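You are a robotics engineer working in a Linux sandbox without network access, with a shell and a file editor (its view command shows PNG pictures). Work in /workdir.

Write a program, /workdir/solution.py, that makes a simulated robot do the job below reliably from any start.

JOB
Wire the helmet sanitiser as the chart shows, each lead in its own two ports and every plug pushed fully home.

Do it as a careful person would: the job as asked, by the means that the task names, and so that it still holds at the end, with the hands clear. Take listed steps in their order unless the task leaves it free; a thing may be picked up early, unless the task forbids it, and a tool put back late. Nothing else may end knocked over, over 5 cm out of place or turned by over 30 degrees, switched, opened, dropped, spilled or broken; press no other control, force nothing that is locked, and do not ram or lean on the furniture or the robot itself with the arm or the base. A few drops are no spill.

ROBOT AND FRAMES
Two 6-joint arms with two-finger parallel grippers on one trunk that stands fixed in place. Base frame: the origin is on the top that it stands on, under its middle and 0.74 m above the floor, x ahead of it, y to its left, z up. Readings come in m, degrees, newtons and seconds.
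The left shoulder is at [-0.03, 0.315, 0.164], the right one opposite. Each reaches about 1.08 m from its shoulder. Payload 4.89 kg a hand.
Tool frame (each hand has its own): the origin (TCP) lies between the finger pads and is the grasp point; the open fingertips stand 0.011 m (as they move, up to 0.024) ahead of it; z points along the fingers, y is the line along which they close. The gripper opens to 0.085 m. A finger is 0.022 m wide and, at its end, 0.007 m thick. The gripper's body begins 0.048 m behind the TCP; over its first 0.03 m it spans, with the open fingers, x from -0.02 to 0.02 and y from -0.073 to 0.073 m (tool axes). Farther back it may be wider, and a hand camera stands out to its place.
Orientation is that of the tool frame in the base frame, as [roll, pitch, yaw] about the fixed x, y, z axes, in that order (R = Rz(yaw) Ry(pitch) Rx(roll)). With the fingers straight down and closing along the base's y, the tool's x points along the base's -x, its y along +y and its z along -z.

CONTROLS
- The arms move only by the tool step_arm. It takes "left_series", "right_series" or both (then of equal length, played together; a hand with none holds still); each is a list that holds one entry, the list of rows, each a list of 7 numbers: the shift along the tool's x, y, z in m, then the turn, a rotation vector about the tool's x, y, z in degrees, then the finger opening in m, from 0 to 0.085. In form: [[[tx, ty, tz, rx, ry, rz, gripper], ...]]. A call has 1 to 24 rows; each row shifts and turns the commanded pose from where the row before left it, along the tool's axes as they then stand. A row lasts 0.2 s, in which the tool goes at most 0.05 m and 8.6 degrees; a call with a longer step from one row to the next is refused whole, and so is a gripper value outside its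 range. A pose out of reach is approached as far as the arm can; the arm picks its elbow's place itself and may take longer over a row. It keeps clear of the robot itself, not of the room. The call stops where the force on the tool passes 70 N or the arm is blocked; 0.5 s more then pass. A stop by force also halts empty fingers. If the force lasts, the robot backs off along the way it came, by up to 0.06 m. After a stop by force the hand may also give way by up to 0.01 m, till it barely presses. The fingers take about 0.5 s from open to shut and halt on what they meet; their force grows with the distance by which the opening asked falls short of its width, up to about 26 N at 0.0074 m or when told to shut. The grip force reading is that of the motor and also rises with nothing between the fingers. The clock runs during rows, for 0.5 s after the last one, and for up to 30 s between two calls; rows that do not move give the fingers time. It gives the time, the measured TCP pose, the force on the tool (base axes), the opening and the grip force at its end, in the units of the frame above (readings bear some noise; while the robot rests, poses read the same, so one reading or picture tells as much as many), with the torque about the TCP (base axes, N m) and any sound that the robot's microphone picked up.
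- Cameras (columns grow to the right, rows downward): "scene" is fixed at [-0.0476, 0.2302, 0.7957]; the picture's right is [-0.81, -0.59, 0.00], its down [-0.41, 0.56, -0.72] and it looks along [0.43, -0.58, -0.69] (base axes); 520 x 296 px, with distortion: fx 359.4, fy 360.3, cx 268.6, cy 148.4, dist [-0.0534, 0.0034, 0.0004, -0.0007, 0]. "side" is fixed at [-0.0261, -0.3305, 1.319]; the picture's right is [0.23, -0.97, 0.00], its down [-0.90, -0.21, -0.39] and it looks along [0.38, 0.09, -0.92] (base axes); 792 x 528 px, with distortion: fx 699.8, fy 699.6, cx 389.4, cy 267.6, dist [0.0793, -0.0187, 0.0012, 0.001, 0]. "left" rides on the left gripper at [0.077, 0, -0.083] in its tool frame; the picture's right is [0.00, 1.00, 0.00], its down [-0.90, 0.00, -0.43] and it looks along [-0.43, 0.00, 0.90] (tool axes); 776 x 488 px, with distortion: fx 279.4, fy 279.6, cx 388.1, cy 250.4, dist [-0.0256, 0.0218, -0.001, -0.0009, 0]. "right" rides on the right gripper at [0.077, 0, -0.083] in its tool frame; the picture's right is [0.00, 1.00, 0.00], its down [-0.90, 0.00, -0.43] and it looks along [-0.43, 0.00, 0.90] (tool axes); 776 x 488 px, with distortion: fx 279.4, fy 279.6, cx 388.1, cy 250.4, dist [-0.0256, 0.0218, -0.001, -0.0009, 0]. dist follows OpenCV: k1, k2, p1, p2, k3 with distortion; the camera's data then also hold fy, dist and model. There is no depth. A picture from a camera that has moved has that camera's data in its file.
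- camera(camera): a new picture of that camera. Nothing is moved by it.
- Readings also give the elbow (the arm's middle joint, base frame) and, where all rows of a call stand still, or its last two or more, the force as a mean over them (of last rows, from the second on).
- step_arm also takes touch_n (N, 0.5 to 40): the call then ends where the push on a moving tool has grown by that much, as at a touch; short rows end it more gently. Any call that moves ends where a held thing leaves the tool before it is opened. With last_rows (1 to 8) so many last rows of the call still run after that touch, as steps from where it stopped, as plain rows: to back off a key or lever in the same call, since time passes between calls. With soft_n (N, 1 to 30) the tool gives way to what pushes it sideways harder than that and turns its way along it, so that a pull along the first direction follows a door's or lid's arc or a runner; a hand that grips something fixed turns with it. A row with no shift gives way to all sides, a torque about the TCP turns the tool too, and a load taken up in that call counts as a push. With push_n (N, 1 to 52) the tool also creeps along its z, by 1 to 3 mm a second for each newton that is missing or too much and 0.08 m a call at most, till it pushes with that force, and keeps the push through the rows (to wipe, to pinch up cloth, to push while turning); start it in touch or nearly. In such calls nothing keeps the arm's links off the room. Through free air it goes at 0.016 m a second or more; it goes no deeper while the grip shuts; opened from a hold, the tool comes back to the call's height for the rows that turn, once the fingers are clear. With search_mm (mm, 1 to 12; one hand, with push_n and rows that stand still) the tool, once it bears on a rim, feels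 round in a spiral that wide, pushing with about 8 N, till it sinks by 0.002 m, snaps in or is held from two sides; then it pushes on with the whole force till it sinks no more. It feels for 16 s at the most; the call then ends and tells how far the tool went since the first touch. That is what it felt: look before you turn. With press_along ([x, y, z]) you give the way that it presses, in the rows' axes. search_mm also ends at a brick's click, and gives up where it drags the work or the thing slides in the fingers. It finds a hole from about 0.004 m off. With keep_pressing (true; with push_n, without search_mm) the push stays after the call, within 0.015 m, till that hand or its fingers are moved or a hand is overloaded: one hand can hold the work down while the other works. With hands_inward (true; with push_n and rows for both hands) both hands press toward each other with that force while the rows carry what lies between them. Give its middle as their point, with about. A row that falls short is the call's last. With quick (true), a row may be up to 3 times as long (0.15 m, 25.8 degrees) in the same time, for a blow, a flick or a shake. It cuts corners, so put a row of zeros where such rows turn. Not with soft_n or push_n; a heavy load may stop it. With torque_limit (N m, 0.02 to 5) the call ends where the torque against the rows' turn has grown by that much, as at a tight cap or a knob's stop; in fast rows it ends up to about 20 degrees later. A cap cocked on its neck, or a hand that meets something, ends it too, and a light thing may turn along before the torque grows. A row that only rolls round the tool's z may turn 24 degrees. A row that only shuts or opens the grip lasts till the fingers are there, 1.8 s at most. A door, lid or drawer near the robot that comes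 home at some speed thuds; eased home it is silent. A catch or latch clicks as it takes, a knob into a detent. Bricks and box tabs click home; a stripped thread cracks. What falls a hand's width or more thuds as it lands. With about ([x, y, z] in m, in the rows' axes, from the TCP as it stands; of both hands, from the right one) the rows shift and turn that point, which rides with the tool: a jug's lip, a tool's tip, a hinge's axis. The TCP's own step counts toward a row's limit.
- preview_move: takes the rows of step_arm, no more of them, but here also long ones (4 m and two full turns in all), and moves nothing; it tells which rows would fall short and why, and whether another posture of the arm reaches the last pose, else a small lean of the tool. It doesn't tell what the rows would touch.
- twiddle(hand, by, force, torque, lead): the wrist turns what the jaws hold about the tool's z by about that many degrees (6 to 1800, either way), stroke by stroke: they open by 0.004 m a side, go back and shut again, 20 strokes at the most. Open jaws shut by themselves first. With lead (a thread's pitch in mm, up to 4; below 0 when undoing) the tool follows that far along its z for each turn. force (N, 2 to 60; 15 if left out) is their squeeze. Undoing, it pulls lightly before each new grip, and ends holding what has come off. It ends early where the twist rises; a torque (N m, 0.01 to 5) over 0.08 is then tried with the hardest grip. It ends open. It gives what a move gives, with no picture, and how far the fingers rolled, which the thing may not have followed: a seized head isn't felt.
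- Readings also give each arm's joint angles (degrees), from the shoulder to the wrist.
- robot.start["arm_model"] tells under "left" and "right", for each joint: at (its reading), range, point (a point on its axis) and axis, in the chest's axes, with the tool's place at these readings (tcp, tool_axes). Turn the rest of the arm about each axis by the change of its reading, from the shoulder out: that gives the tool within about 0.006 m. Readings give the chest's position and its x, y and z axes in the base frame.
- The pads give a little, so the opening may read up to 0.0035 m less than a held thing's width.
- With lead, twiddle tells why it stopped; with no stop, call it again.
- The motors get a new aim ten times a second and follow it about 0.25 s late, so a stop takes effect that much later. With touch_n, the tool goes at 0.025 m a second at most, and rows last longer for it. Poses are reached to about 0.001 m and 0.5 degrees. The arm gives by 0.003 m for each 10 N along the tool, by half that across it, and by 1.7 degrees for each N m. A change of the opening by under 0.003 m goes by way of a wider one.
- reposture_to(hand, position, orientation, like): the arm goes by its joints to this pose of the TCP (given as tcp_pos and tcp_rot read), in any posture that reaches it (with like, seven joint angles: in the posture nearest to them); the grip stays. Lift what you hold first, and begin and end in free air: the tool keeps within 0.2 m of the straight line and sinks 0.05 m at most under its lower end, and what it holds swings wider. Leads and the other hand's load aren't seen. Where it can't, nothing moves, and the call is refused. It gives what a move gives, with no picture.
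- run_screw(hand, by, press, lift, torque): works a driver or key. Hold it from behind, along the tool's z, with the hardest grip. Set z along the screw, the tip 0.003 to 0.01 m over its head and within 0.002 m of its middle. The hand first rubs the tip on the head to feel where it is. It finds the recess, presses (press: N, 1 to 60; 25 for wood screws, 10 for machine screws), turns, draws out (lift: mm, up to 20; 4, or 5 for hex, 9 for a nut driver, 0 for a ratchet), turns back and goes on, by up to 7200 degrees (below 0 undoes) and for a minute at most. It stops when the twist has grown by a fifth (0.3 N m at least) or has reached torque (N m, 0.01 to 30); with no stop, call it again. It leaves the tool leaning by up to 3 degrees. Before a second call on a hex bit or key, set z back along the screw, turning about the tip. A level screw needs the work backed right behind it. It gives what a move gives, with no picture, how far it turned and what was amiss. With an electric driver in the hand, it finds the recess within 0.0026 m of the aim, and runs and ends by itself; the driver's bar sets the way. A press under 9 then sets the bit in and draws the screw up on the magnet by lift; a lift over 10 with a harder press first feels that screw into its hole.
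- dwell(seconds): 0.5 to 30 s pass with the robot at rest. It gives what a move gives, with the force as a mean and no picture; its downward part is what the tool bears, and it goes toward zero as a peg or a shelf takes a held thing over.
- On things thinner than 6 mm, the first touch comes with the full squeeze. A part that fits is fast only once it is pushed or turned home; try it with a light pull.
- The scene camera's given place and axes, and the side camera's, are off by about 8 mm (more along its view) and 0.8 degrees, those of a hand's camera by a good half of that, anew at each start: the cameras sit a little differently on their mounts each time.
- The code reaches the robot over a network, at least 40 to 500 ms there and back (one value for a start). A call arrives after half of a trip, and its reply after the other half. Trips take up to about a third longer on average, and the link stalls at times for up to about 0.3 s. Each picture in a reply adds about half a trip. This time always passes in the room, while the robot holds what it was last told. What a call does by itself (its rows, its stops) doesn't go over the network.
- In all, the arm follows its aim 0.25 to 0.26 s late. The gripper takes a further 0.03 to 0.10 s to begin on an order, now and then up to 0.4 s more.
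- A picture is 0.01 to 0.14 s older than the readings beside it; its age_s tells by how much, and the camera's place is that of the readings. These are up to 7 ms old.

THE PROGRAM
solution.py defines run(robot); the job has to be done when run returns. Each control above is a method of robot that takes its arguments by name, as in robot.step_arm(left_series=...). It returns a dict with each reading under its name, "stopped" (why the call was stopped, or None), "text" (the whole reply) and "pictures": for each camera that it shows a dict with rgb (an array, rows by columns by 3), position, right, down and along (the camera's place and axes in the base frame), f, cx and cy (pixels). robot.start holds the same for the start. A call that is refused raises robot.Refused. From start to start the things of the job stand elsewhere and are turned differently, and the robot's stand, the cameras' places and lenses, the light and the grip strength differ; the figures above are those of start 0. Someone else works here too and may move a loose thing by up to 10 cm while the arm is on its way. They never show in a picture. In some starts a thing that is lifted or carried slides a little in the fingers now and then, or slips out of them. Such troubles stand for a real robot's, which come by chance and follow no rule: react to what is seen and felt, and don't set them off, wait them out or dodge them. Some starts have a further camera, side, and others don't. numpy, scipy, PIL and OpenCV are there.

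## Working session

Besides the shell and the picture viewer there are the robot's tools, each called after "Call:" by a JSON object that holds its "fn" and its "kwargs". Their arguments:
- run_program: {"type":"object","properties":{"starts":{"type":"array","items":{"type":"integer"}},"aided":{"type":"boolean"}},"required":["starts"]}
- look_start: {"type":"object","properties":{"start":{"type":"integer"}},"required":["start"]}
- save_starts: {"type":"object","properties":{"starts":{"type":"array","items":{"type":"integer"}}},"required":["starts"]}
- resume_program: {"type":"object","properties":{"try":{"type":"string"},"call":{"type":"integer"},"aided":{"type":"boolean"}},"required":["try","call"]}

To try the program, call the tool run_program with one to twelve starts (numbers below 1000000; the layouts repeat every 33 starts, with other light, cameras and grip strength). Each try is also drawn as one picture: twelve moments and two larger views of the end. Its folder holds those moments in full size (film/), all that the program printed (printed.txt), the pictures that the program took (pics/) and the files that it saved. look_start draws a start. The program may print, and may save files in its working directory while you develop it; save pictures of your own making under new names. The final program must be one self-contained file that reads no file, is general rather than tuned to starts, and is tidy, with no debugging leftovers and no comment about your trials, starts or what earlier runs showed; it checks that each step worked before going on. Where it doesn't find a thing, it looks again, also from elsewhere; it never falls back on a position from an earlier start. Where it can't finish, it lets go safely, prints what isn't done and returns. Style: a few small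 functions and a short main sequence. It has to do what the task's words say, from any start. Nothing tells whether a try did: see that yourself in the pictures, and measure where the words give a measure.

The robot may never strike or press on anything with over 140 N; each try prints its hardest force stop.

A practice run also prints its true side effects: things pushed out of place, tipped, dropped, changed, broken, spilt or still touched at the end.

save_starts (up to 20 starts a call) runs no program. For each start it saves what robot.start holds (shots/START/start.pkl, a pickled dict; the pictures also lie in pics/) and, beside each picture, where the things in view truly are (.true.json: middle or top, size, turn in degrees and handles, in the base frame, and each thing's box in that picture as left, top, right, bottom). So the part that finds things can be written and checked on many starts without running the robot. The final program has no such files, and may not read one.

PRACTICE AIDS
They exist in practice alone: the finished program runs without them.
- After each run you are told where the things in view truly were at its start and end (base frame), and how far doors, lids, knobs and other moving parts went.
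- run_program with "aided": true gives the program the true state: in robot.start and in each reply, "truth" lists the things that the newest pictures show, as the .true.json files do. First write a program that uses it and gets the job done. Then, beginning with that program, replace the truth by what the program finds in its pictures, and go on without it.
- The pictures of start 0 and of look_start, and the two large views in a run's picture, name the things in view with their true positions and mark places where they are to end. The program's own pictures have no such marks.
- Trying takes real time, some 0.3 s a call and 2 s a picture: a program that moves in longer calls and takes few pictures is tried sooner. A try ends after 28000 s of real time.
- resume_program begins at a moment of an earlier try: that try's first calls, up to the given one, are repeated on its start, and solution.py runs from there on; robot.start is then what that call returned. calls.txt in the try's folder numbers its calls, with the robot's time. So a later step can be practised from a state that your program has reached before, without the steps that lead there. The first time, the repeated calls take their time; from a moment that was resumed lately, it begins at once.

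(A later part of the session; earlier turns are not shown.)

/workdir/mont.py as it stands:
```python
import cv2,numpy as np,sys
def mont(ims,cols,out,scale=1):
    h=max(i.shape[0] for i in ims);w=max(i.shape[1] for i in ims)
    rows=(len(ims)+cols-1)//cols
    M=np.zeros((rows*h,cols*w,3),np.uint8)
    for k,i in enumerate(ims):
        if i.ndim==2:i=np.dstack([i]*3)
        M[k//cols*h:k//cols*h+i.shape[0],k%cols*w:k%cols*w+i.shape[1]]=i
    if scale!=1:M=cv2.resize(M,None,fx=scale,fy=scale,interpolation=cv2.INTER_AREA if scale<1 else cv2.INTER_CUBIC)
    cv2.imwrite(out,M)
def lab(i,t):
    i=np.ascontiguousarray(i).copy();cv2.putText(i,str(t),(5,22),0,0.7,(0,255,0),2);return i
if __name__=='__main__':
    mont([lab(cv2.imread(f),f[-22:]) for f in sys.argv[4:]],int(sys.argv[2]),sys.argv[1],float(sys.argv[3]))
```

View /workdir/v/side0.png

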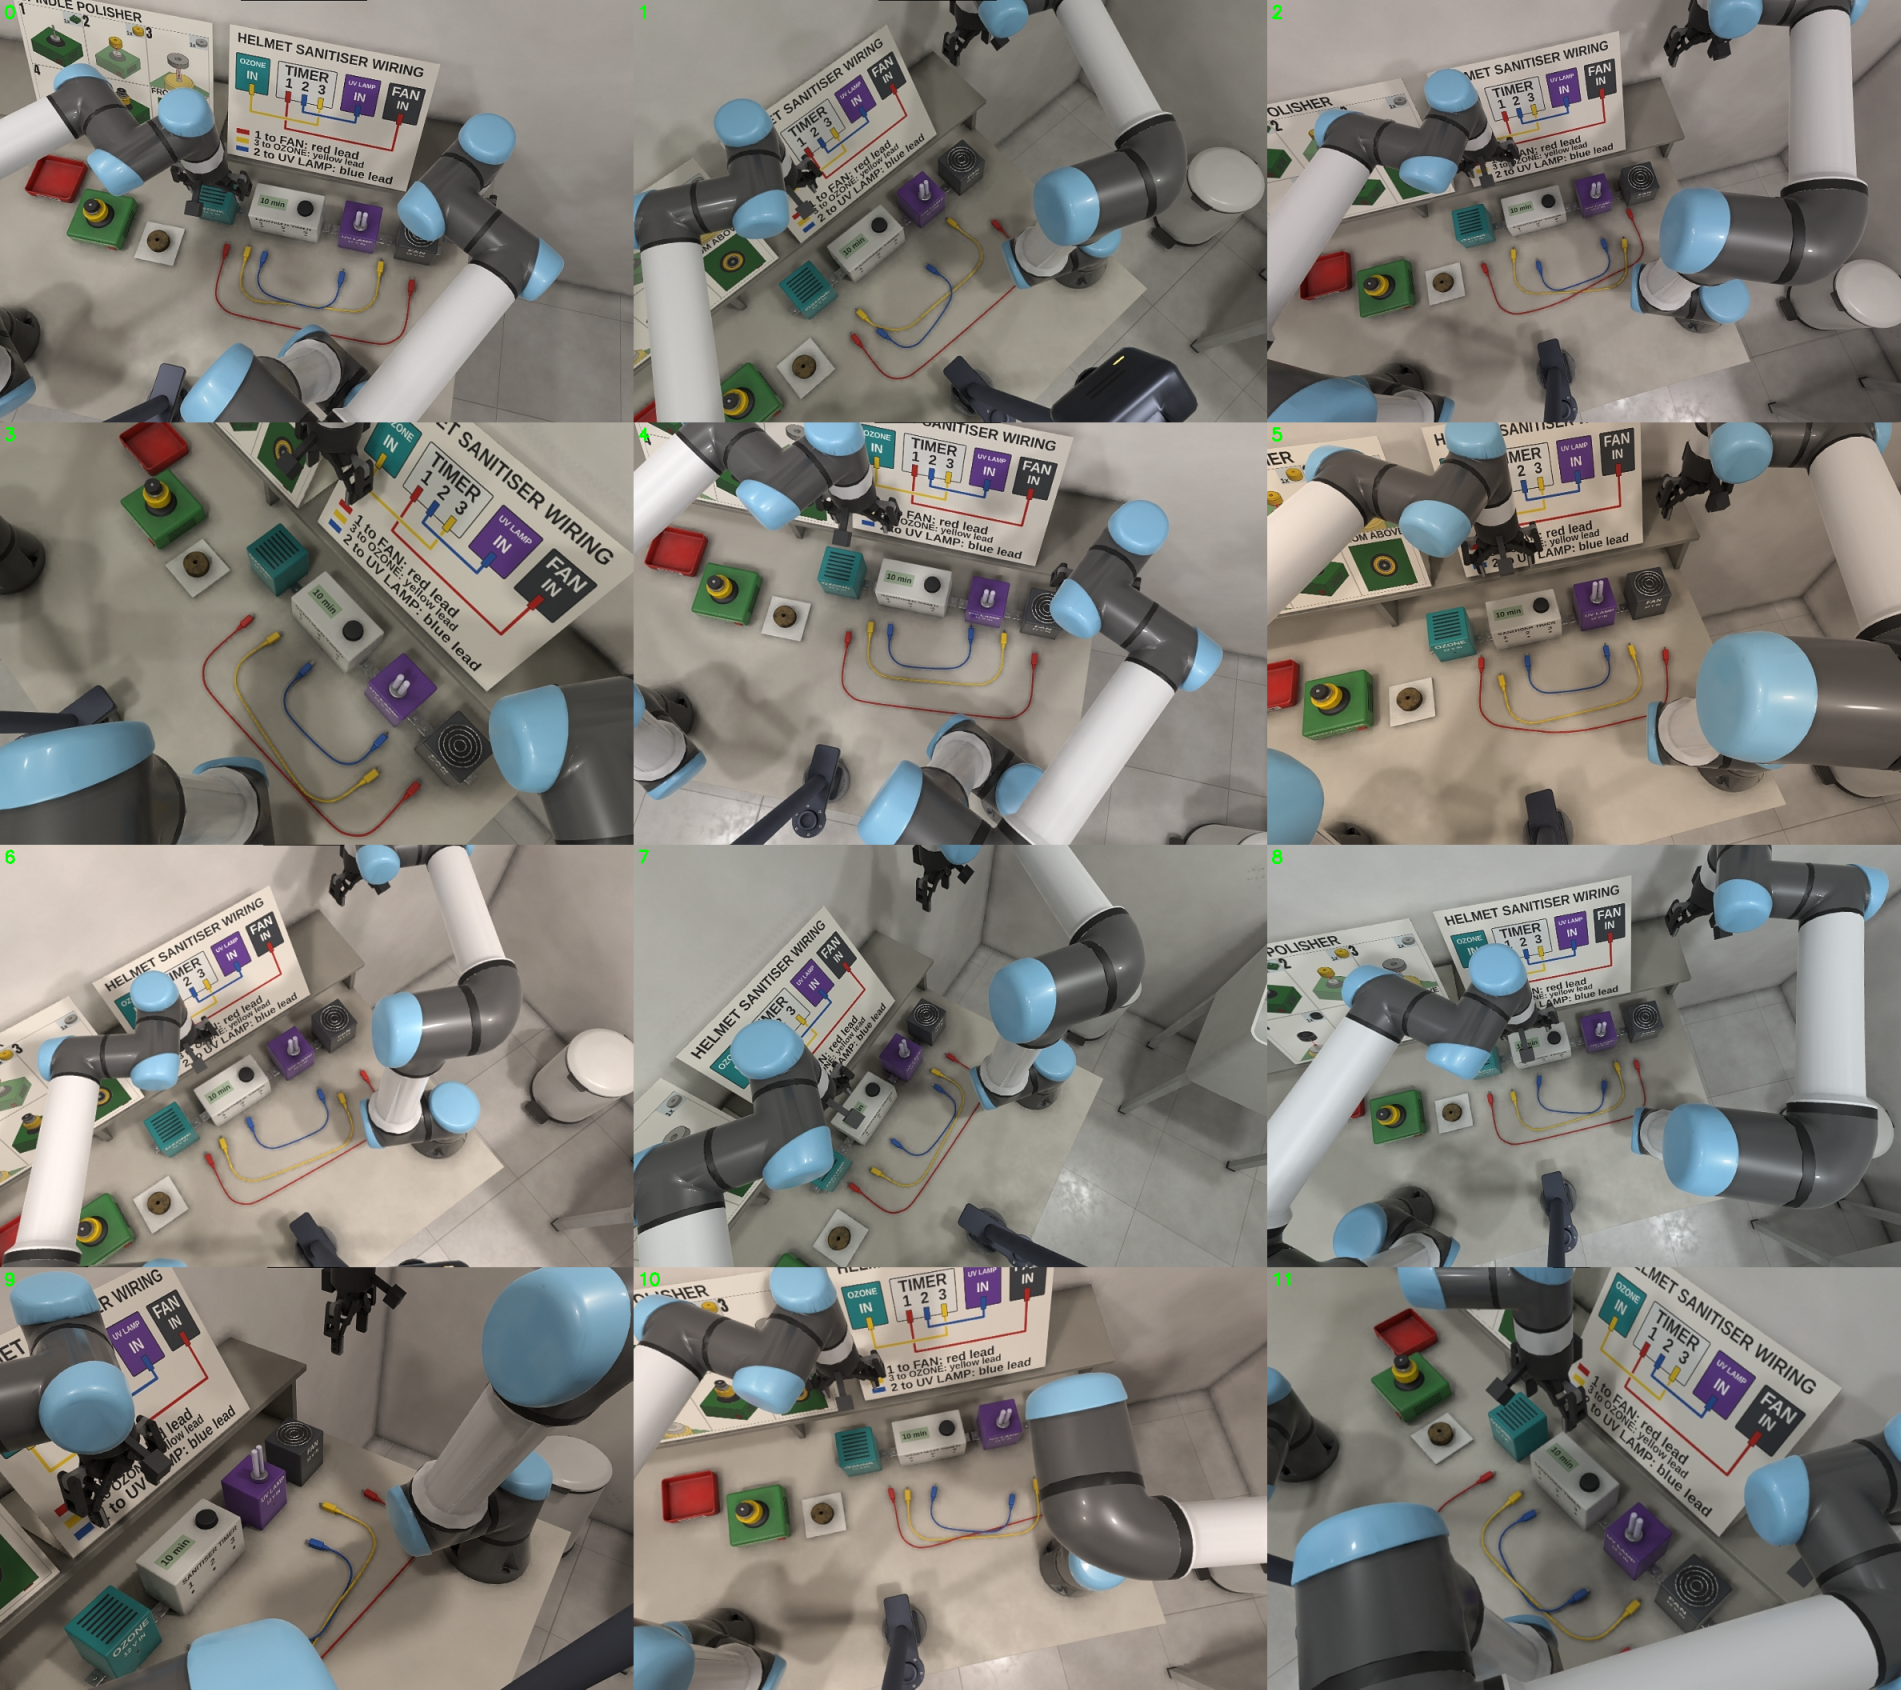

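View /workdir/v/side1.png

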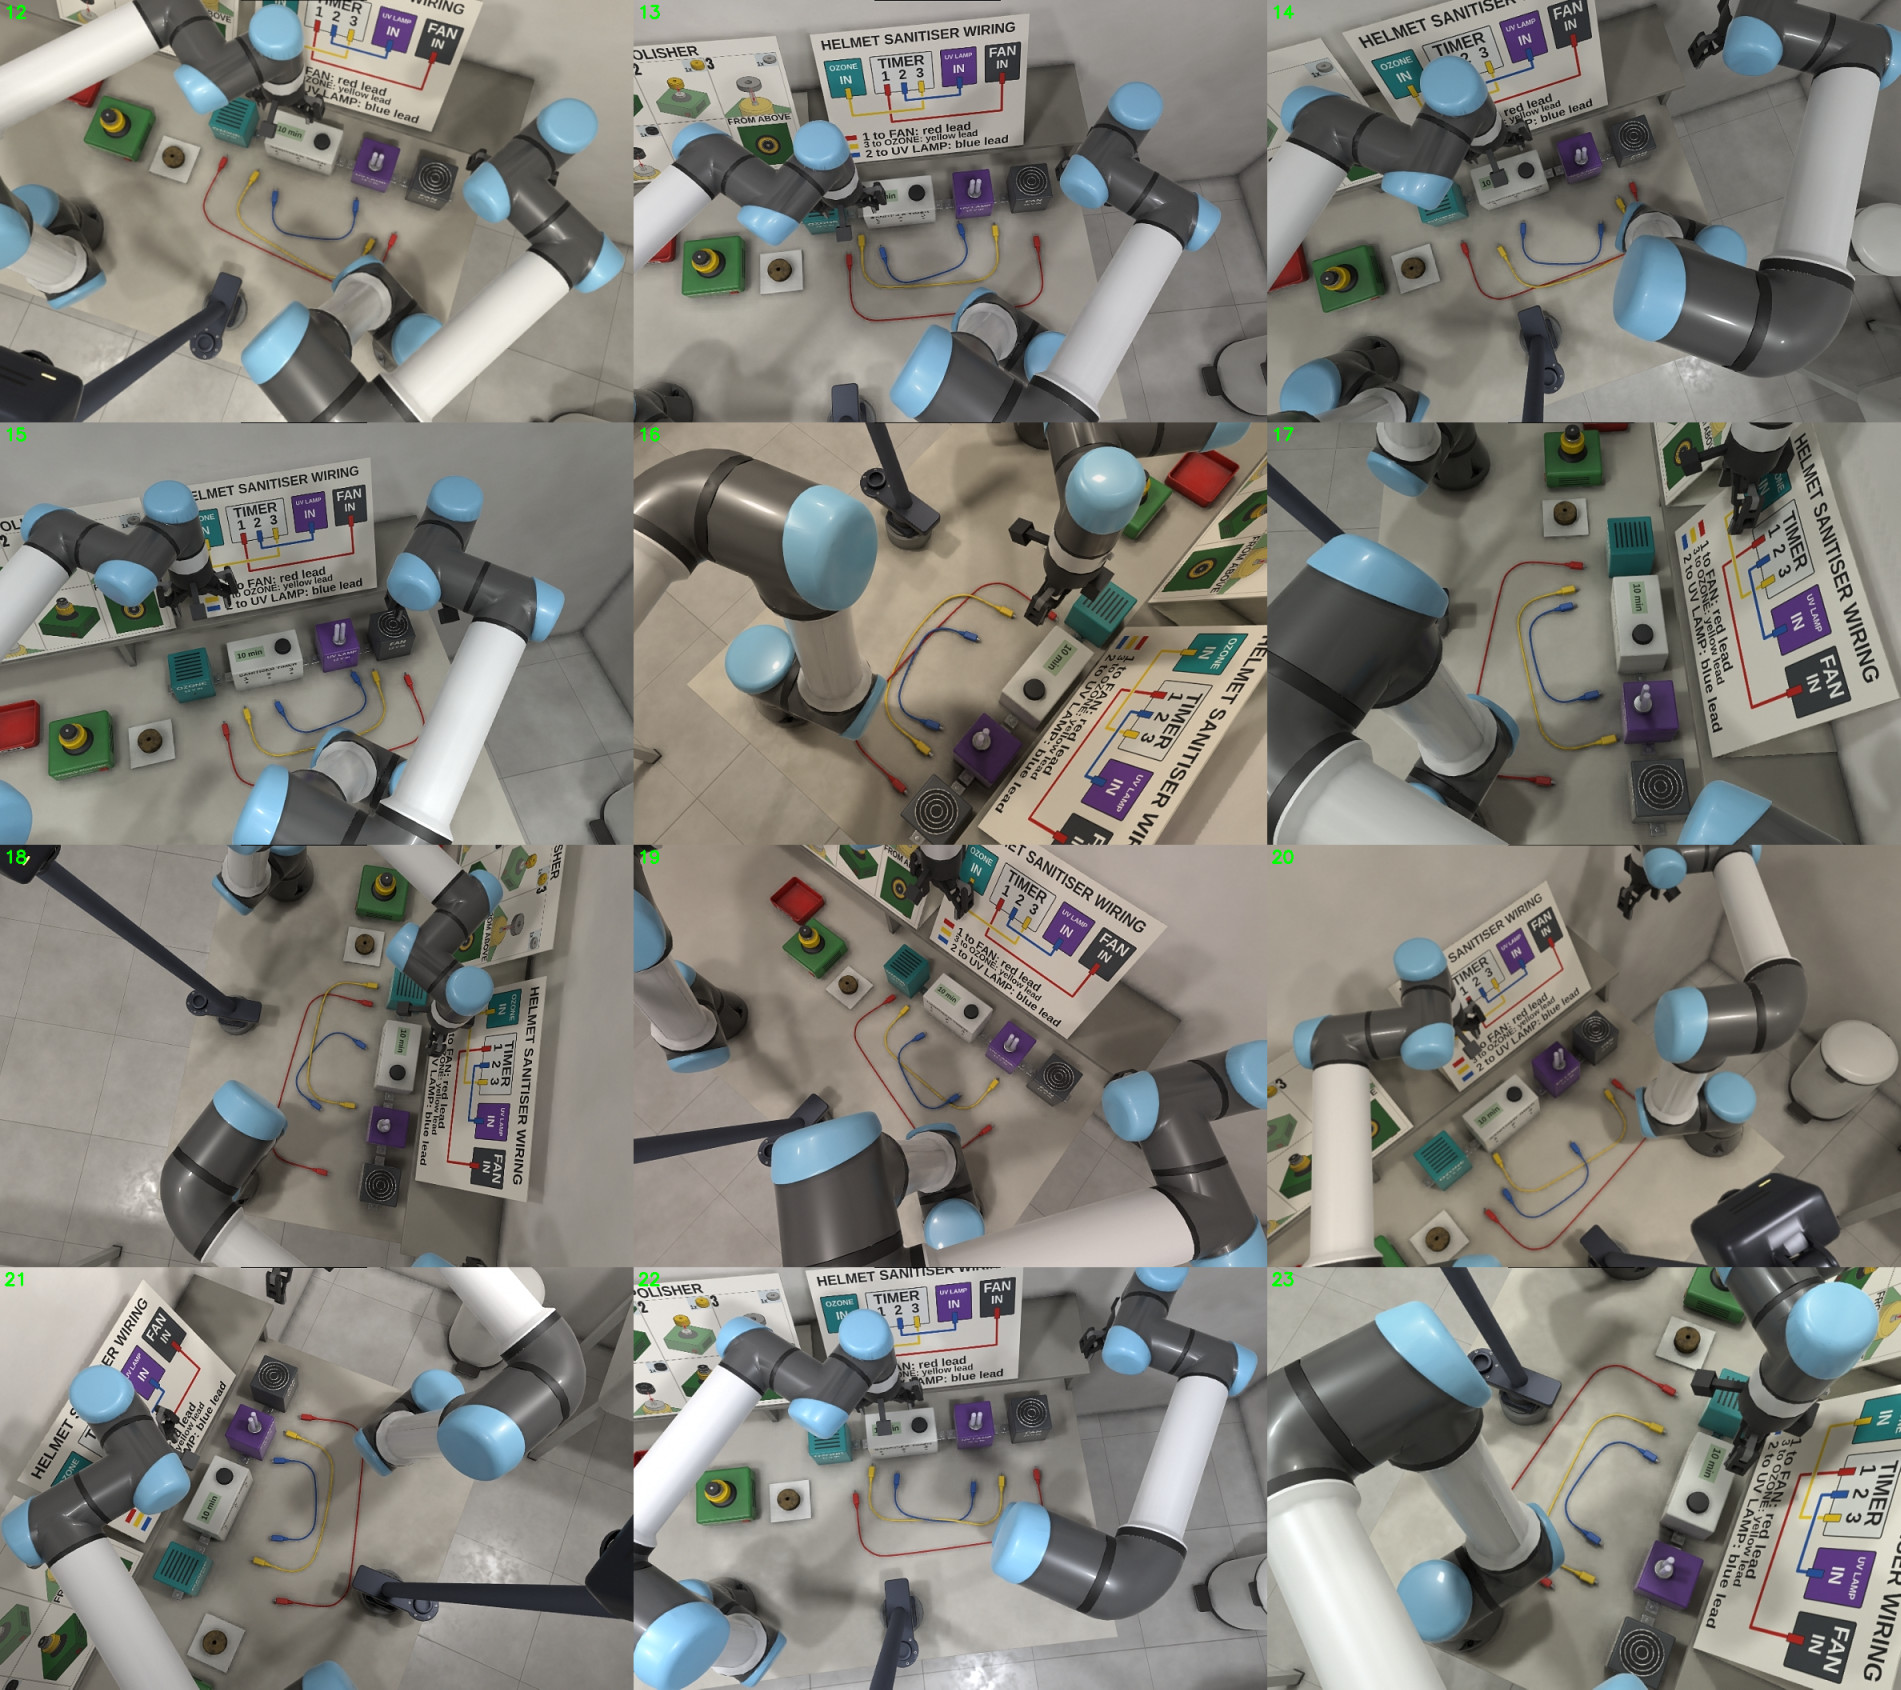

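View /workdir/v/side2.png

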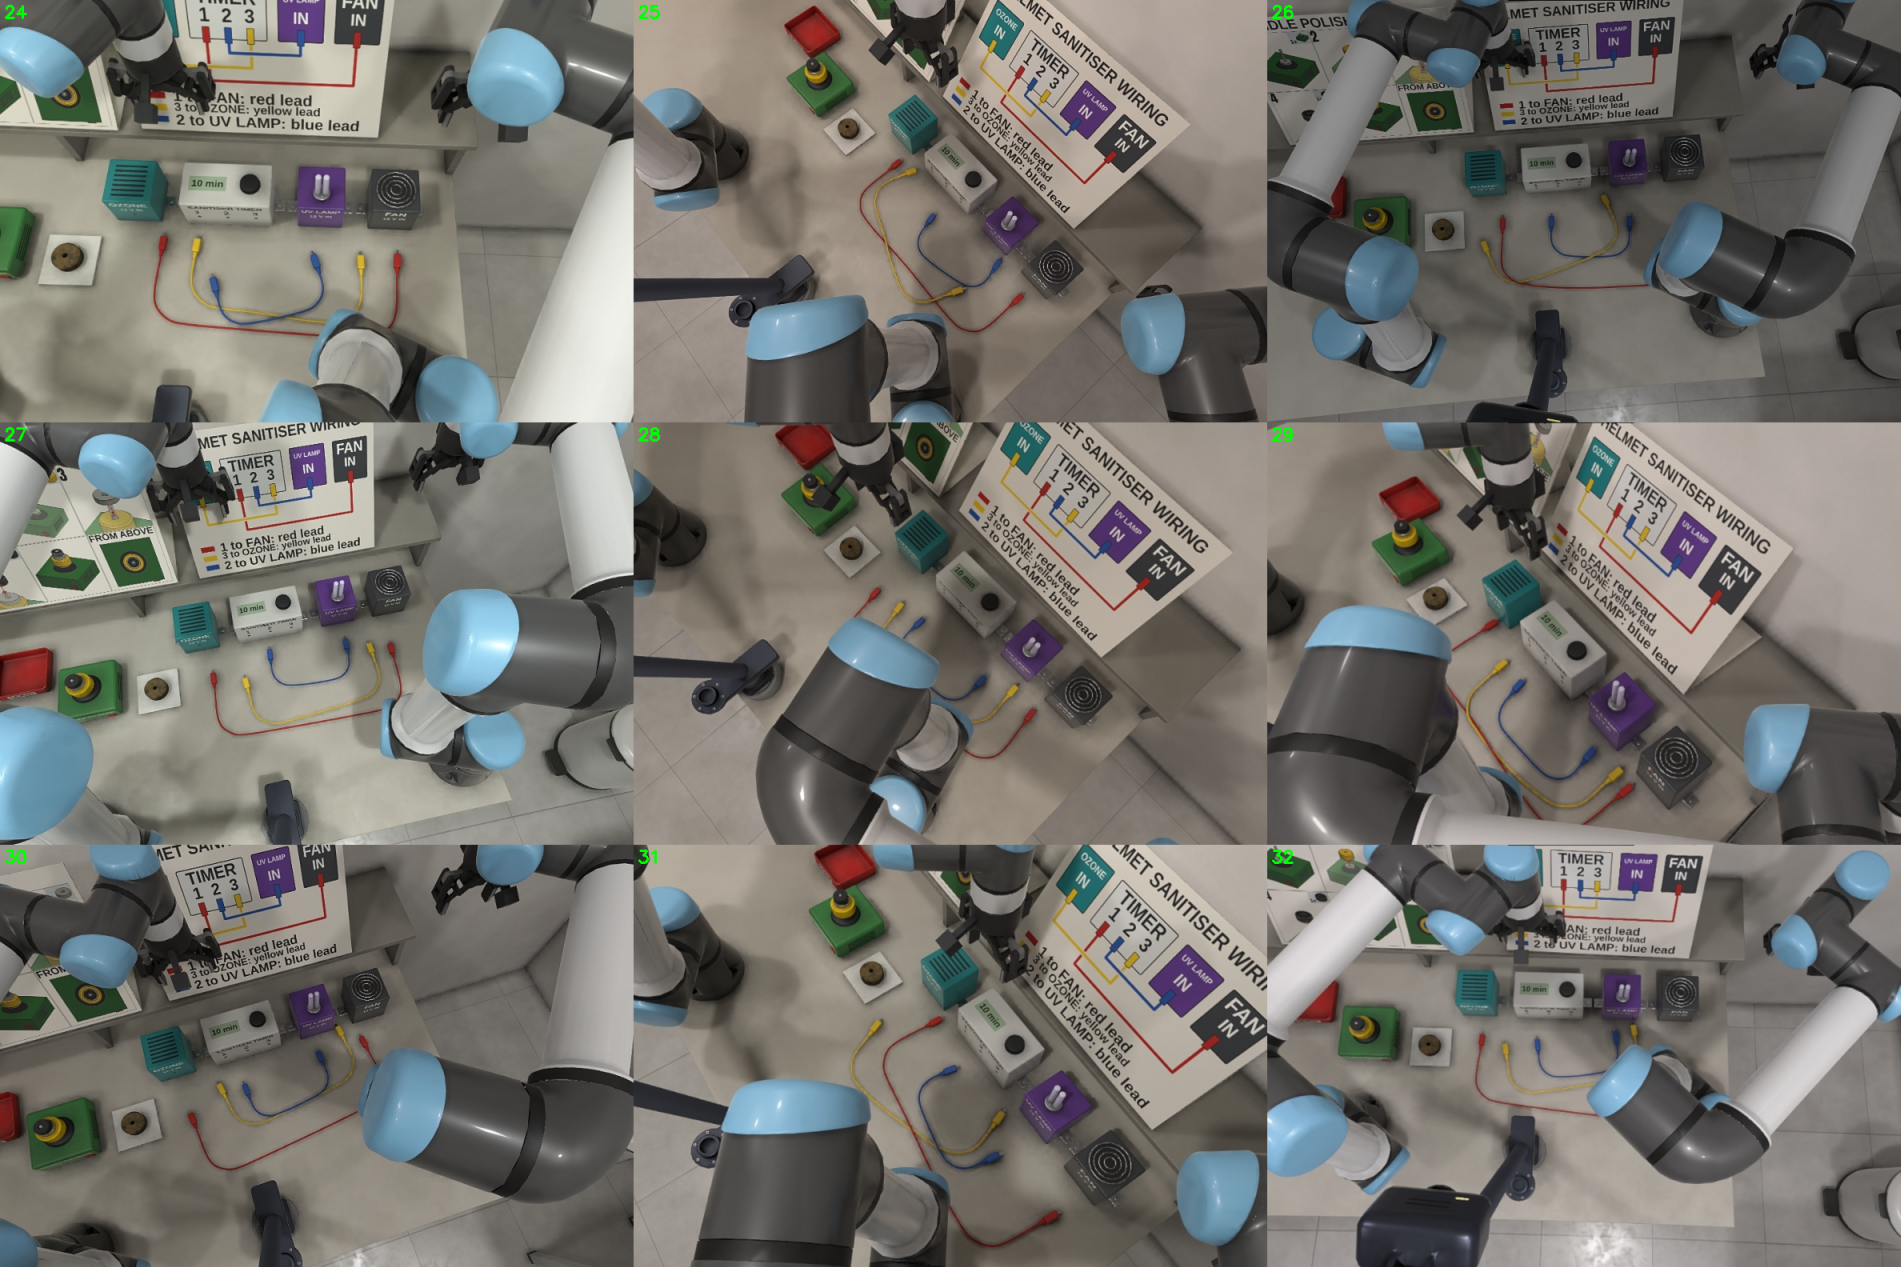

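```bash
cd /workdir; python3 -c "
import json,pickle,glob
for s in range(33):
    T={}
    for f in glob.glob(f'shots/{s}/pics/*.true.json'):
        for t in json.load(open(f))['things']:
            T[(t['name'],tuple(t['centre']))]=t
    st=pickle.load(open(f'shots/{s}/start.pkl','rb'))
    print(s,' '.join(f\"{t['name'][0]}({t['centre'][0]*1000:.0f},{t['centre'][1]*1000:.0f},{t['centre'][2]*1000:.0f};{t['yaw']:.0f})\" for k,t in sorted(T.items()) if 'plug' in k[0] or 'chart' in k[0]), st['pictures']['left']['f'],st['pictures']['left']['rgb'].shape[:2])
names=set()
for f in glob.glob('shots/*/pics/*.true.json'):
    names|={t['name'] for t in json.load(open(f))['things']}
print(names)
for s in range(0,33,3):
    st=pickle.load(open(f'shots/{s}/start.pkl','rb'))
    print(s,st['left_tcp_pos'],st['left_tcp_rot'],st['right_tcp_pos'],st['right_tcp_rot'],st['arm_model']['right']['point'][0],st['chest position'])
"
python3 -c "
from mont import *
mont([lab(cv2.imread(f'shots/{s}/pics/000_{c}.png'),s) for s in (1,2,3,7,9,16) for c in ('left','right')],3,f'v/h.png',0.7)
"
```

```text
0 b(364,-305,7;89) b(373,-109,7;86) r(372,-13,7;91) r(380,-473,7;91) w(642,-202,303;-91) y(376,-66,7;90) y(410,-393,7;93) 279.4 (488, 776)
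1 b(245,68,7;102) b(286,-128,7;102) r(263,-336,7;88) r(275,124,7;88) w(590,-125,303;-89) y(313,76,7;96) y(345,-252,7;96) 279.4 (488, 776)
2 b(280,-17,7;91) b(294,-218,7;94) r(316,136,7;101) r(365,-321,7;96) w(591,-120,303;-90) y(278,-277,7;77) y(335,47,7;80) 279.4 (488, 776)
3 b(384,-170,7;95) b(401,-369,7;95) r(357,-12,7;94) r(388,-471,7;94) w(652,-215,303;-90) y(344,-405,7;85) y(376,-76,7;85) 279.4 (488, 776)
4 b(378,-55,7;99) b(410,-253,7;99) r(338,41,7;95) r(380,-417,7;95) w(647,-153,303;-91) y(374,-7,7;97) y(415,-334,7;97) 279.4 (488, 776)
5 b(368,-228,7;84) b(389,-29,7;84) r(323,-369,7;75) r(411,83,7;81) w(647,-147,303;-90) y(352,41,7;92) y(354,-290,7;91) 279.4 (488, 776)
6 b(307,-231,7;78) b(350,-36,7;78) r(283,-359,7;84) r(329,99,7;84) w(591,-120,303;-90) y(266,-271,7;77) y(343,50,7;76) 279.4 (488, 776)
7 b(300,-261,7;85) b(317,-62,7;85) r(319,-368,7;86) r(347,91,7;86) w(601,-160,303;-90) y(320,28,7;92) y(332,-301,7;92) 279.4 (488, 776)
8 b(278,-205,7;72) b(339,-15,7;72) r(317,-321,7;90) r(321,139,7;90) w(590,-116,303;-91) y(311,70,7;92) y(325,-260,7;92) 279.4 (488, 776)
9 b(310,-59,7;99) b(331,-257,7;98) r(305,-424,7;81) r(375,30,7;81) w(643,-146,303;-90) y(340,-21,7;94) y(358,-349,7;93) 279.4 (488, 776)
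10 b(245,-319,7;69) b(305,-129,7;68) r(323,-23,7;94) r(349,-479,7;92) w(603,-226,303;-90) y(271,-390,7;81) y(310,-62,7;82) 279.4 (488, 776)
11 b(292,-222,7;81) b(326,-28,7;79) r(279,-354,7;85) r(316,104,7;85) w(595,-134,303;-91) y(331,25,7;93) y(351,-304,7;92) 279.4 (488, 776)
12 b(293,-16,7;102) b(334,-212,7;102) r(283,-322,7;84) r(334,136,7;84) w(596,-105,303;-88) y(255,-273,7;78) y(325,49,7;78) 279.4 (488, 776)
13 b(371,-93,7;101) b(411,-289,7;101) r(358,-470,7;89) r(363,-10,7;89) w(639,-232,303;-90) y(397,-373,7;88) y(409,-43,7;88) 279.4 (488, 776)
14 b(201,-223,7;71) b(264,-33,7;71) r(263,122,7;93) r(277,-338,7;89) w(543,-104,303;-89) y(225,35,7;103) y(248,-292,7;98) 279.4 (488, 776)
15 b(372,-204,7;106) b(407,-404,7;105) r(345,-70,7;93) r(369,-529,7;93) w(648,-277,303;-91) y(371,-125,7;95) y(397,-454,7;90) 279.4 (488, 776)
16 b(262,-109,7;108) b(321,-298,7;109) r(347,-424,7;88) r(357,35,7;90) w(592,-180,303;-89) y(286,-19,7;102) y(337,-343,7;91) 279.4 (488, 776)
17 b(295,23,7;101) b(335,-173,7;101) r(237,-328,7;79) r(322,124,7;79) w(602,-129,303;-90) y(302,63,7;100) y(361,-261,7;100) 279.4 (488, 776)
18 b(249,-197,7;62) b(338,-18,7;64) r(292,-362,7;84) r(337,96,7;85) w(591,-125,303;-89) y(335,-183,7;90) y(343,146,7;92) 279.4 (488, 776)
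19 b(291,-240,7;71) b(367,-55,7;69) r(280,-358,7;75) r(402,85,7;75) w(640,-163,303;-91) y(389,-300,7;88) y(400,30,7;89) 279.4 (488, 776)
20 b(254,-127,7;83) b(279,71,7;83) r(268,130,7;95) r(310,-328,7;95) w(591,-194,303;-89) y(301,-290,7;79) y(364,34,7;79) 279.4 (488, 776)
21 b(274,-19,7;109) b(350,-198,7;113) r(204,110,7;106) r(334,-331,7;106) w(594,-92,303;-91) y(290,49,7;94) y(350,-272,7;91) 279.4 (488, 776)
22 b(285,-207,7;79) b(329,-17,7;78) r(289,89,7;91) r(300,-371,7;91) w(591,-120,303;-90) y(292,-280,7;81) y(355,45,7;80) 279.4 (488, 776)
23 b(235,-205,7;78) b(275,-9,7;78) r(182,-315,7;80) r(259,138,7;80) w(541,-120,303;-90) y(253,-279,7;88) y(266,51,7;88) 279.4 (488, 776)
24 b(263,-27,7;108) b(316,-218,7;110) r(323,-378,7;88) r(342,82,7;88) w(596,-111,303;-90) y(317,-307,7;92) y(340,16,7;86) 279.4 (488, 776)
25 b(361,-77,7;104) b(407,-272,7;104) r(388,-363,7;90) r(389,97,7;90) w(641,-120,303;-90) y(291,-255,7;69) y(404,55,7;71) 279.4 (488, 776)
26 b(290,-220,7;84) b(305,-21,7;85) r(267,-355,7;85) r(311,104,7;86) w(591,-120,303;-90) y(255,151,7;110) y(352,-164,7;108) 279.4 (488, 776)
27 b(376,-232,7;86) b(389,-32,7;86) r(341,-343,7;88) r(356,117,7;88) w(641,-120,303;-90) y(326,39,7;94) y(352,-290,7;95) 279.4 (488, 776)
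28 b(352,-146,7;91) b(363,-346,7;92) r(324,-20,7;98) r(391,-475,7;98) w(643,-276,303;-92) y(342,-86,7;102) y(401,-410,7;95) 279.4 (488, 776)
29 b(373,-88,7;104) b(394,-292,7;102) r(402,-386,7;88) r(414,74,7;90) w(642,-149,303;-91) y(373,-27,7;98) y(408,-352,7;92) 279.4 (488, 776)
30 b(305,-14,7;95) b(330,-212,7;95) r(276,126,7;97) r(332,-330,7;97) w(591,-132,303;-91) y(325,43,7;101) y(379,-282,7;97) 279.4 (488, 776)
31 b(336,-281,7;80) b(371,-84,7;79) r(361,-430,7;84) r(409,28,7;84) w(648,-203,303;-91) y(295,90,7;111) y(393,-225,7;109) 279.4 (488, 776)
32 b(267,-17,7;98) b(293,-215,7;98) r(230,-332,7;84) r(275,125,7;84) w(541,-162,303;-91) y(252,63,7;100) y(311,-261,7;100) 279.4 (488, 776)
{'new pad', 'blue lead', 'pad board', 'clamp flange', 'red plug', 'blue plug', 'red lead', 'yellow plug', 'polisher leaflet', 'wiring chart', 'worn pad', 'yellow lead', 'spindle thumb nut'}
0 [0.3867, -0.0384, 0.3275] [-180.0, 0.0, 180.0] [0.4245, -0.4771, 0.3456] [-180.0, 0.0, 180.0] [0.06, -0.42, 0.0] [-0.0001, -0.0, 0.164]
3 [0.5604, -0.0305, 0.3263] [180.0, 0.0, 180.0] [0.5005, -0.5232, 0.3521] [-180.0, 0.0, -180.0] [0.06, -0.42, 0.0] [0.0001, 0.0, 0.1641]
6 [0.4747, 0.0064, 0.2886] [-180.0, 0.0, -179.9] [0.595, -0.5357, 0.3174] [180.0, 0.0, 180.0] [0.06, -0.42, 0.0] [0.0, -0.0, 0.1639]
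9 [0.4748, -0.0052, 0.2839] [-180.0, 0.0, 180.0] [0.422, -0.5162, 0.2887] [-179.9, 0.0, -179.9] [0.06, -0.42, 0.0] [0.0, -0.0, 0.164]
12 [0.3872, -0.0306, 0.3413] [-180.0, 0.0, 180.0] [0.3872, -0.4532, 0.3276] [-180.0, 0.0, -180.0] [0.06, -0.42, 0.0] [-0.0002, -0.0, 0.164]
15 [0.4663, -0.0889, 0.3523] [180.0, 0.0, -180.0] [0.3416, -0.4885, 0.3889] [180.0, 0.0, -179.9] [0.06, -0.42, 0.0] [0.0001, -0.0001, 0.164]
18 [0.4748, -0.0072, 0.2851] [180.0, 0.0, -180.0] [0.5796, -0.5202, 0.365] [180.0, 0.0, -180.0] [0.06, -0.42, 0.0] [-0.0001, 0.0001, 0.164]
21 [0.4746, -0.0133, 0.3931] [180.0, 0.0, -180.0] [0.4144, -0.441, 0.3872] [-180.0, 0.0, -180.0] [0.06, -0.42, 0.0] [-0.0001, 0.0001, 0.1637]
24 [0.4745, 0.0156, 0.2912] [180.0, 0.0, -179.9] [0.4113, -0.4315, 0.3808] [180.0, 0.0, -180.0] [0.06, -0.42, 0.0] [-0.0, -0.0, 0.1641]
27 [0.5593, 0.0417, 0.3682] [180.0, 0.0, -180.0] [0.578, -0.4609, 0.3186] [180.0, 0.0, -180.0] [0.06, -0.42, 0.0] [0.0001, -0.0, 0.1639]
30 [0.4743, 0.0122, 0.2979] [-180.0, 0.0, -179.9] [0.4343, -0.5317, 0.3329] [-179.9, 0.0, -179.9] [0.06, -0.42, 0.0] [-0.0003, -0.0001, 0.1643]
```

View /workdir/v/h.png

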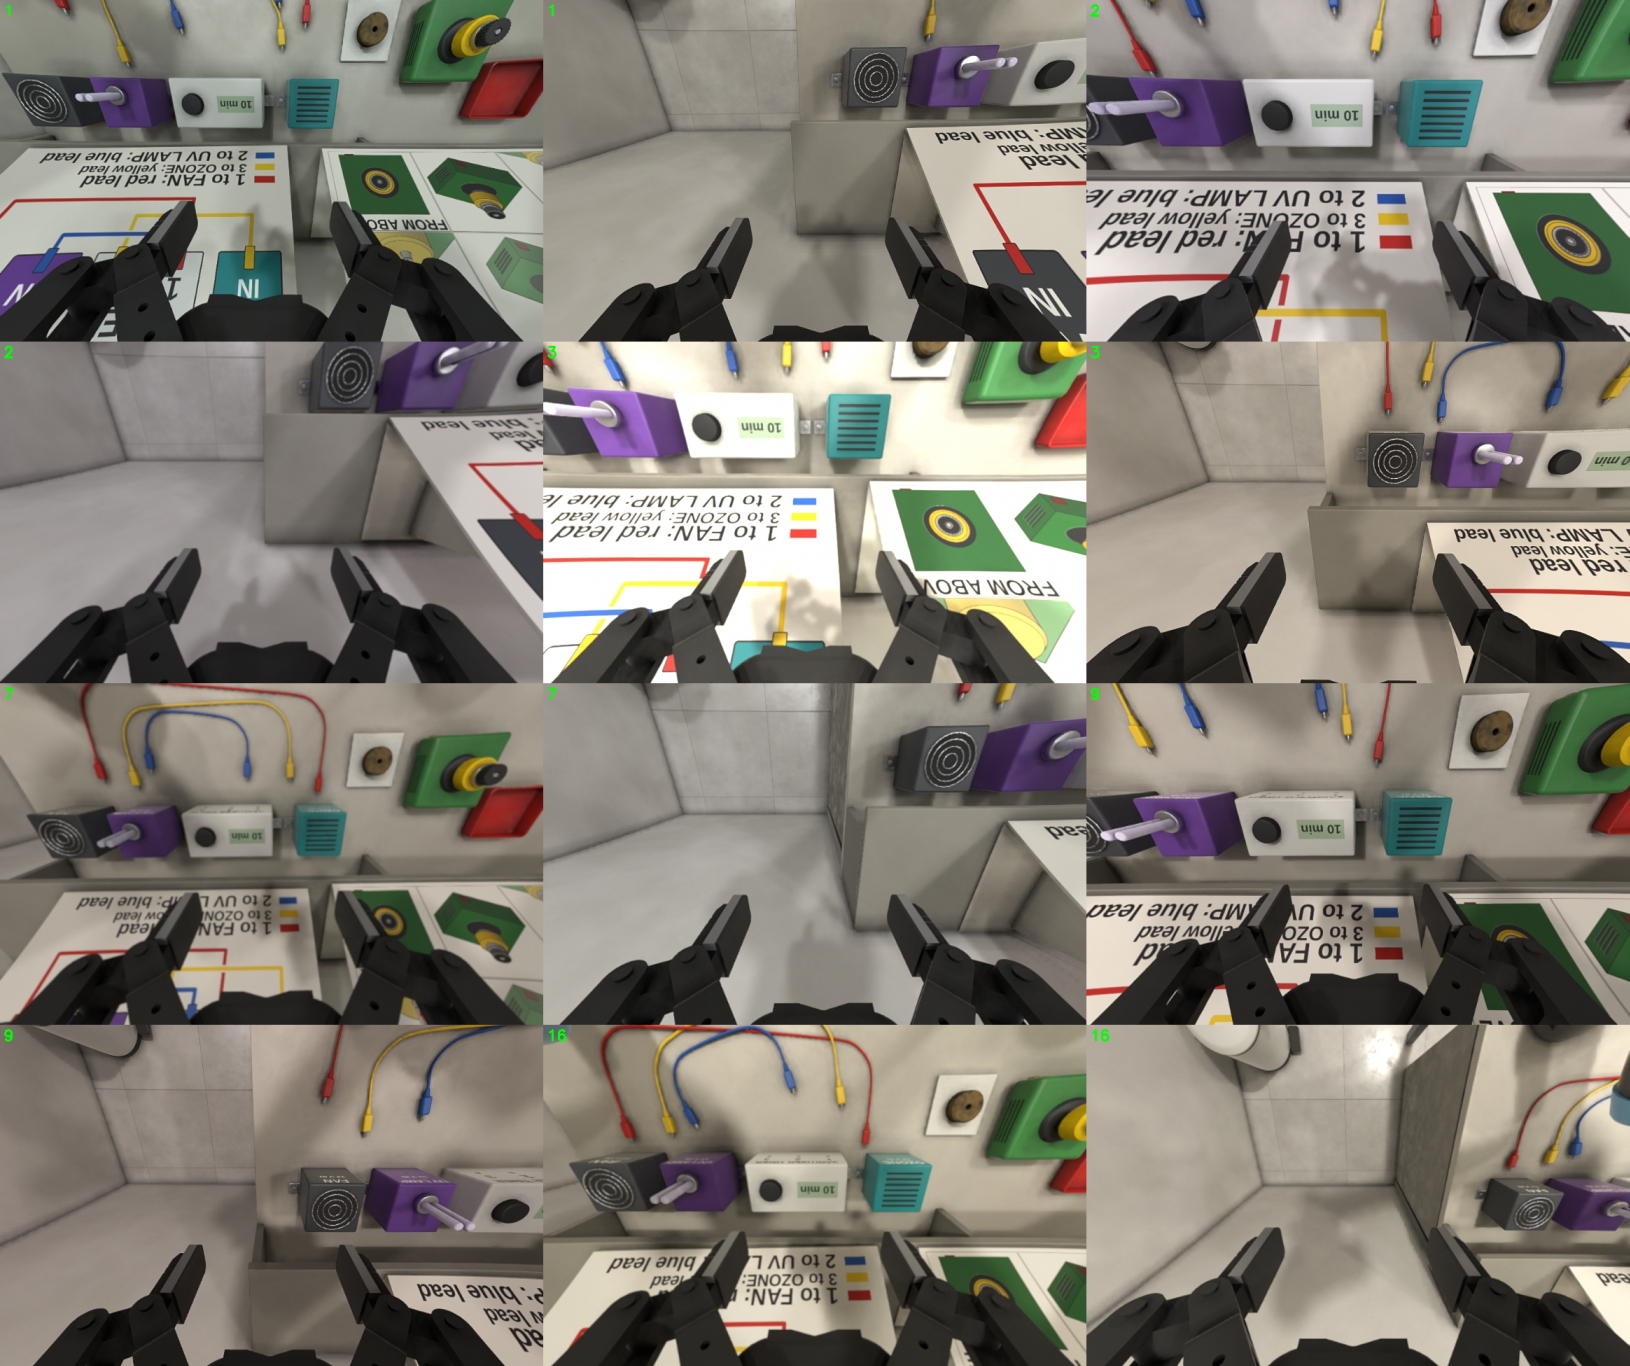

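```bash
cd /workdir; python3 -c "
import json,pickle,glob,numpy as np
from scipy.spatial.transform import Rotation as Ro
np.set_printoptions(precision=4,suppress=True,linewidth=200)
for s in range(0,33):
    st=pickle.load(open(f'shots/{s}/start.pkl','rb'))
    o=[]
    for h in ('left','right'):
        p=st['pictures'][h];R=Ro.from_euler('xyz',st[h+'_tcp_rot'],degrees=True).as_matrix()
        o+=[R.T@(p['position']-st[h+'_tcp_pos']),R.T@p['along']]
    if s<14: print(s,*o,p['f'],p['cx'],p['cy'],p['dist'][0], list(st['pictures'])[3:])
"
python3 -c "
import cv2
i=cv2.imread('shots/9/pics/000_side.png')[150:528,50:560]
cv2.imwrite('v/a.png',cv2.resize(i,None,fx=2.5,fy=2.5,interpolation=cv2.INTER_CUBIC))"
```

```text
0 [ 0.0775 -0.0008 -0.0818] [-0.4304  0.      0.9027] [ 0.0773 -0.002  -0.0836] [-0.43    0.0004  0.9029] 279.4 388.1 250.4 -0.0256 ['side']
1 [ 0.0765  0.     -0.0817] [-0.43   -0.0003  0.9028] [ 0.0756  0.0009 -0.0836] [-0.4298  0.0005  0.903 ] 279.4 388.1 250.4 -0.0256 ['side']
2 [ 0.0772  0.0009 -0.0819] [-0.4296  0.0014  0.9031] [ 0.0777  0.0012 -0.0836] [-0.4296  0.0017  0.903 ] 279.4 388.1 250.4 -0.0256 ['side']
3 [ 0.0763  0.0003 -0.0819] [-0.4302 -0.0004  0.9027] [ 0.0758  0.0011 -0.0836] [-0.431  -0.0003  0.9023] 279.4 388.1 250.4 -0.0256 ['side']
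4 [ 0.0775  0.0007 -0.0819] [-0.4301  0.0015  0.9028] [ 0.0795 -0.0002 -0.0831] [-0.4301  0.0019  0.9028] 279.4 388.1 250.4 -0.0256 ['side']
5 [ 0.0771  0.0008 -0.0821] [-0.4288  0.0001  0.9034] [ 0.0781  0.0007 -0.0835] [-0.4297  0.001   0.903 ] 279.4 388.1 250.4 -0.0256 ['side']
6 [ 0.0775 -0.0002 -0.0822] [-0.4306 -0.0002  0.9026] [ 0.0776 -0.0013 -0.0835] [-0.4312  0.0009  0.9022] 279.4 388.1 250.4 -0.0256 ['side']
7 [ 0.0779  0.0003 -0.0819] [-0.4311  0.0001  0.9023] [ 0.0786 -0.0005 -0.0837] [-0.4321  0.0001  0.9018] 279.4 388.1 250.4 -0.0256 ['side']
8 [ 0.0775 -0.0007 -0.0819] [-0.4318 -0.0011  0.9019] [ 0.0777 -0.0019 -0.0838] [-0.4307 -0.0007  0.9025] 279.4 388.1 250.4 -0.0256 ['side']
9 [ 0.0769 -0.0008 -0.0823] [-0.4306 -0.0007  0.9025] [ 0.0761 -0.0014 -0.0835] [-0.4313 -0.0009  0.9022] 279.4 388.1 250.4 -0.0256 ['side']
10 [ 0.0757 -0.0006 -0.082 ] [-0.4297  0.0002  0.903 ] [ 0.0751 -0.0001 -0.0836] [-0.4294 -0.      0.9031] 279.4 388.1 250.4 -0.0256 ['side']
11 [ 0.0761  0.0006 -0.082 ] [-0.4322 -0.0023  0.9017] [ 0.0761  0.0013 -0.0837] [-0.432  -0.0019  0.902 ] 279.4 388.1 250.4 -0.0256 ['side']
12 [ 0.0778  0.0006 -0.0824] [-0.4305 -0.0003  0.9026] [ 0.0784 -0.0002 -0.0832] [-0.4302  0.      0.9028] 279.4 388.1 250.4 -0.0256 ['side']
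13 [ 0.0764 -0.0007 -0.0823] [-0.4296  0.0015  0.903 ] [ 0.0758 -0.0009 -0.0832] [-0.4305  0.0013  0.9027] 279.4 388.1 250.4 -0.0256 ['side']
```

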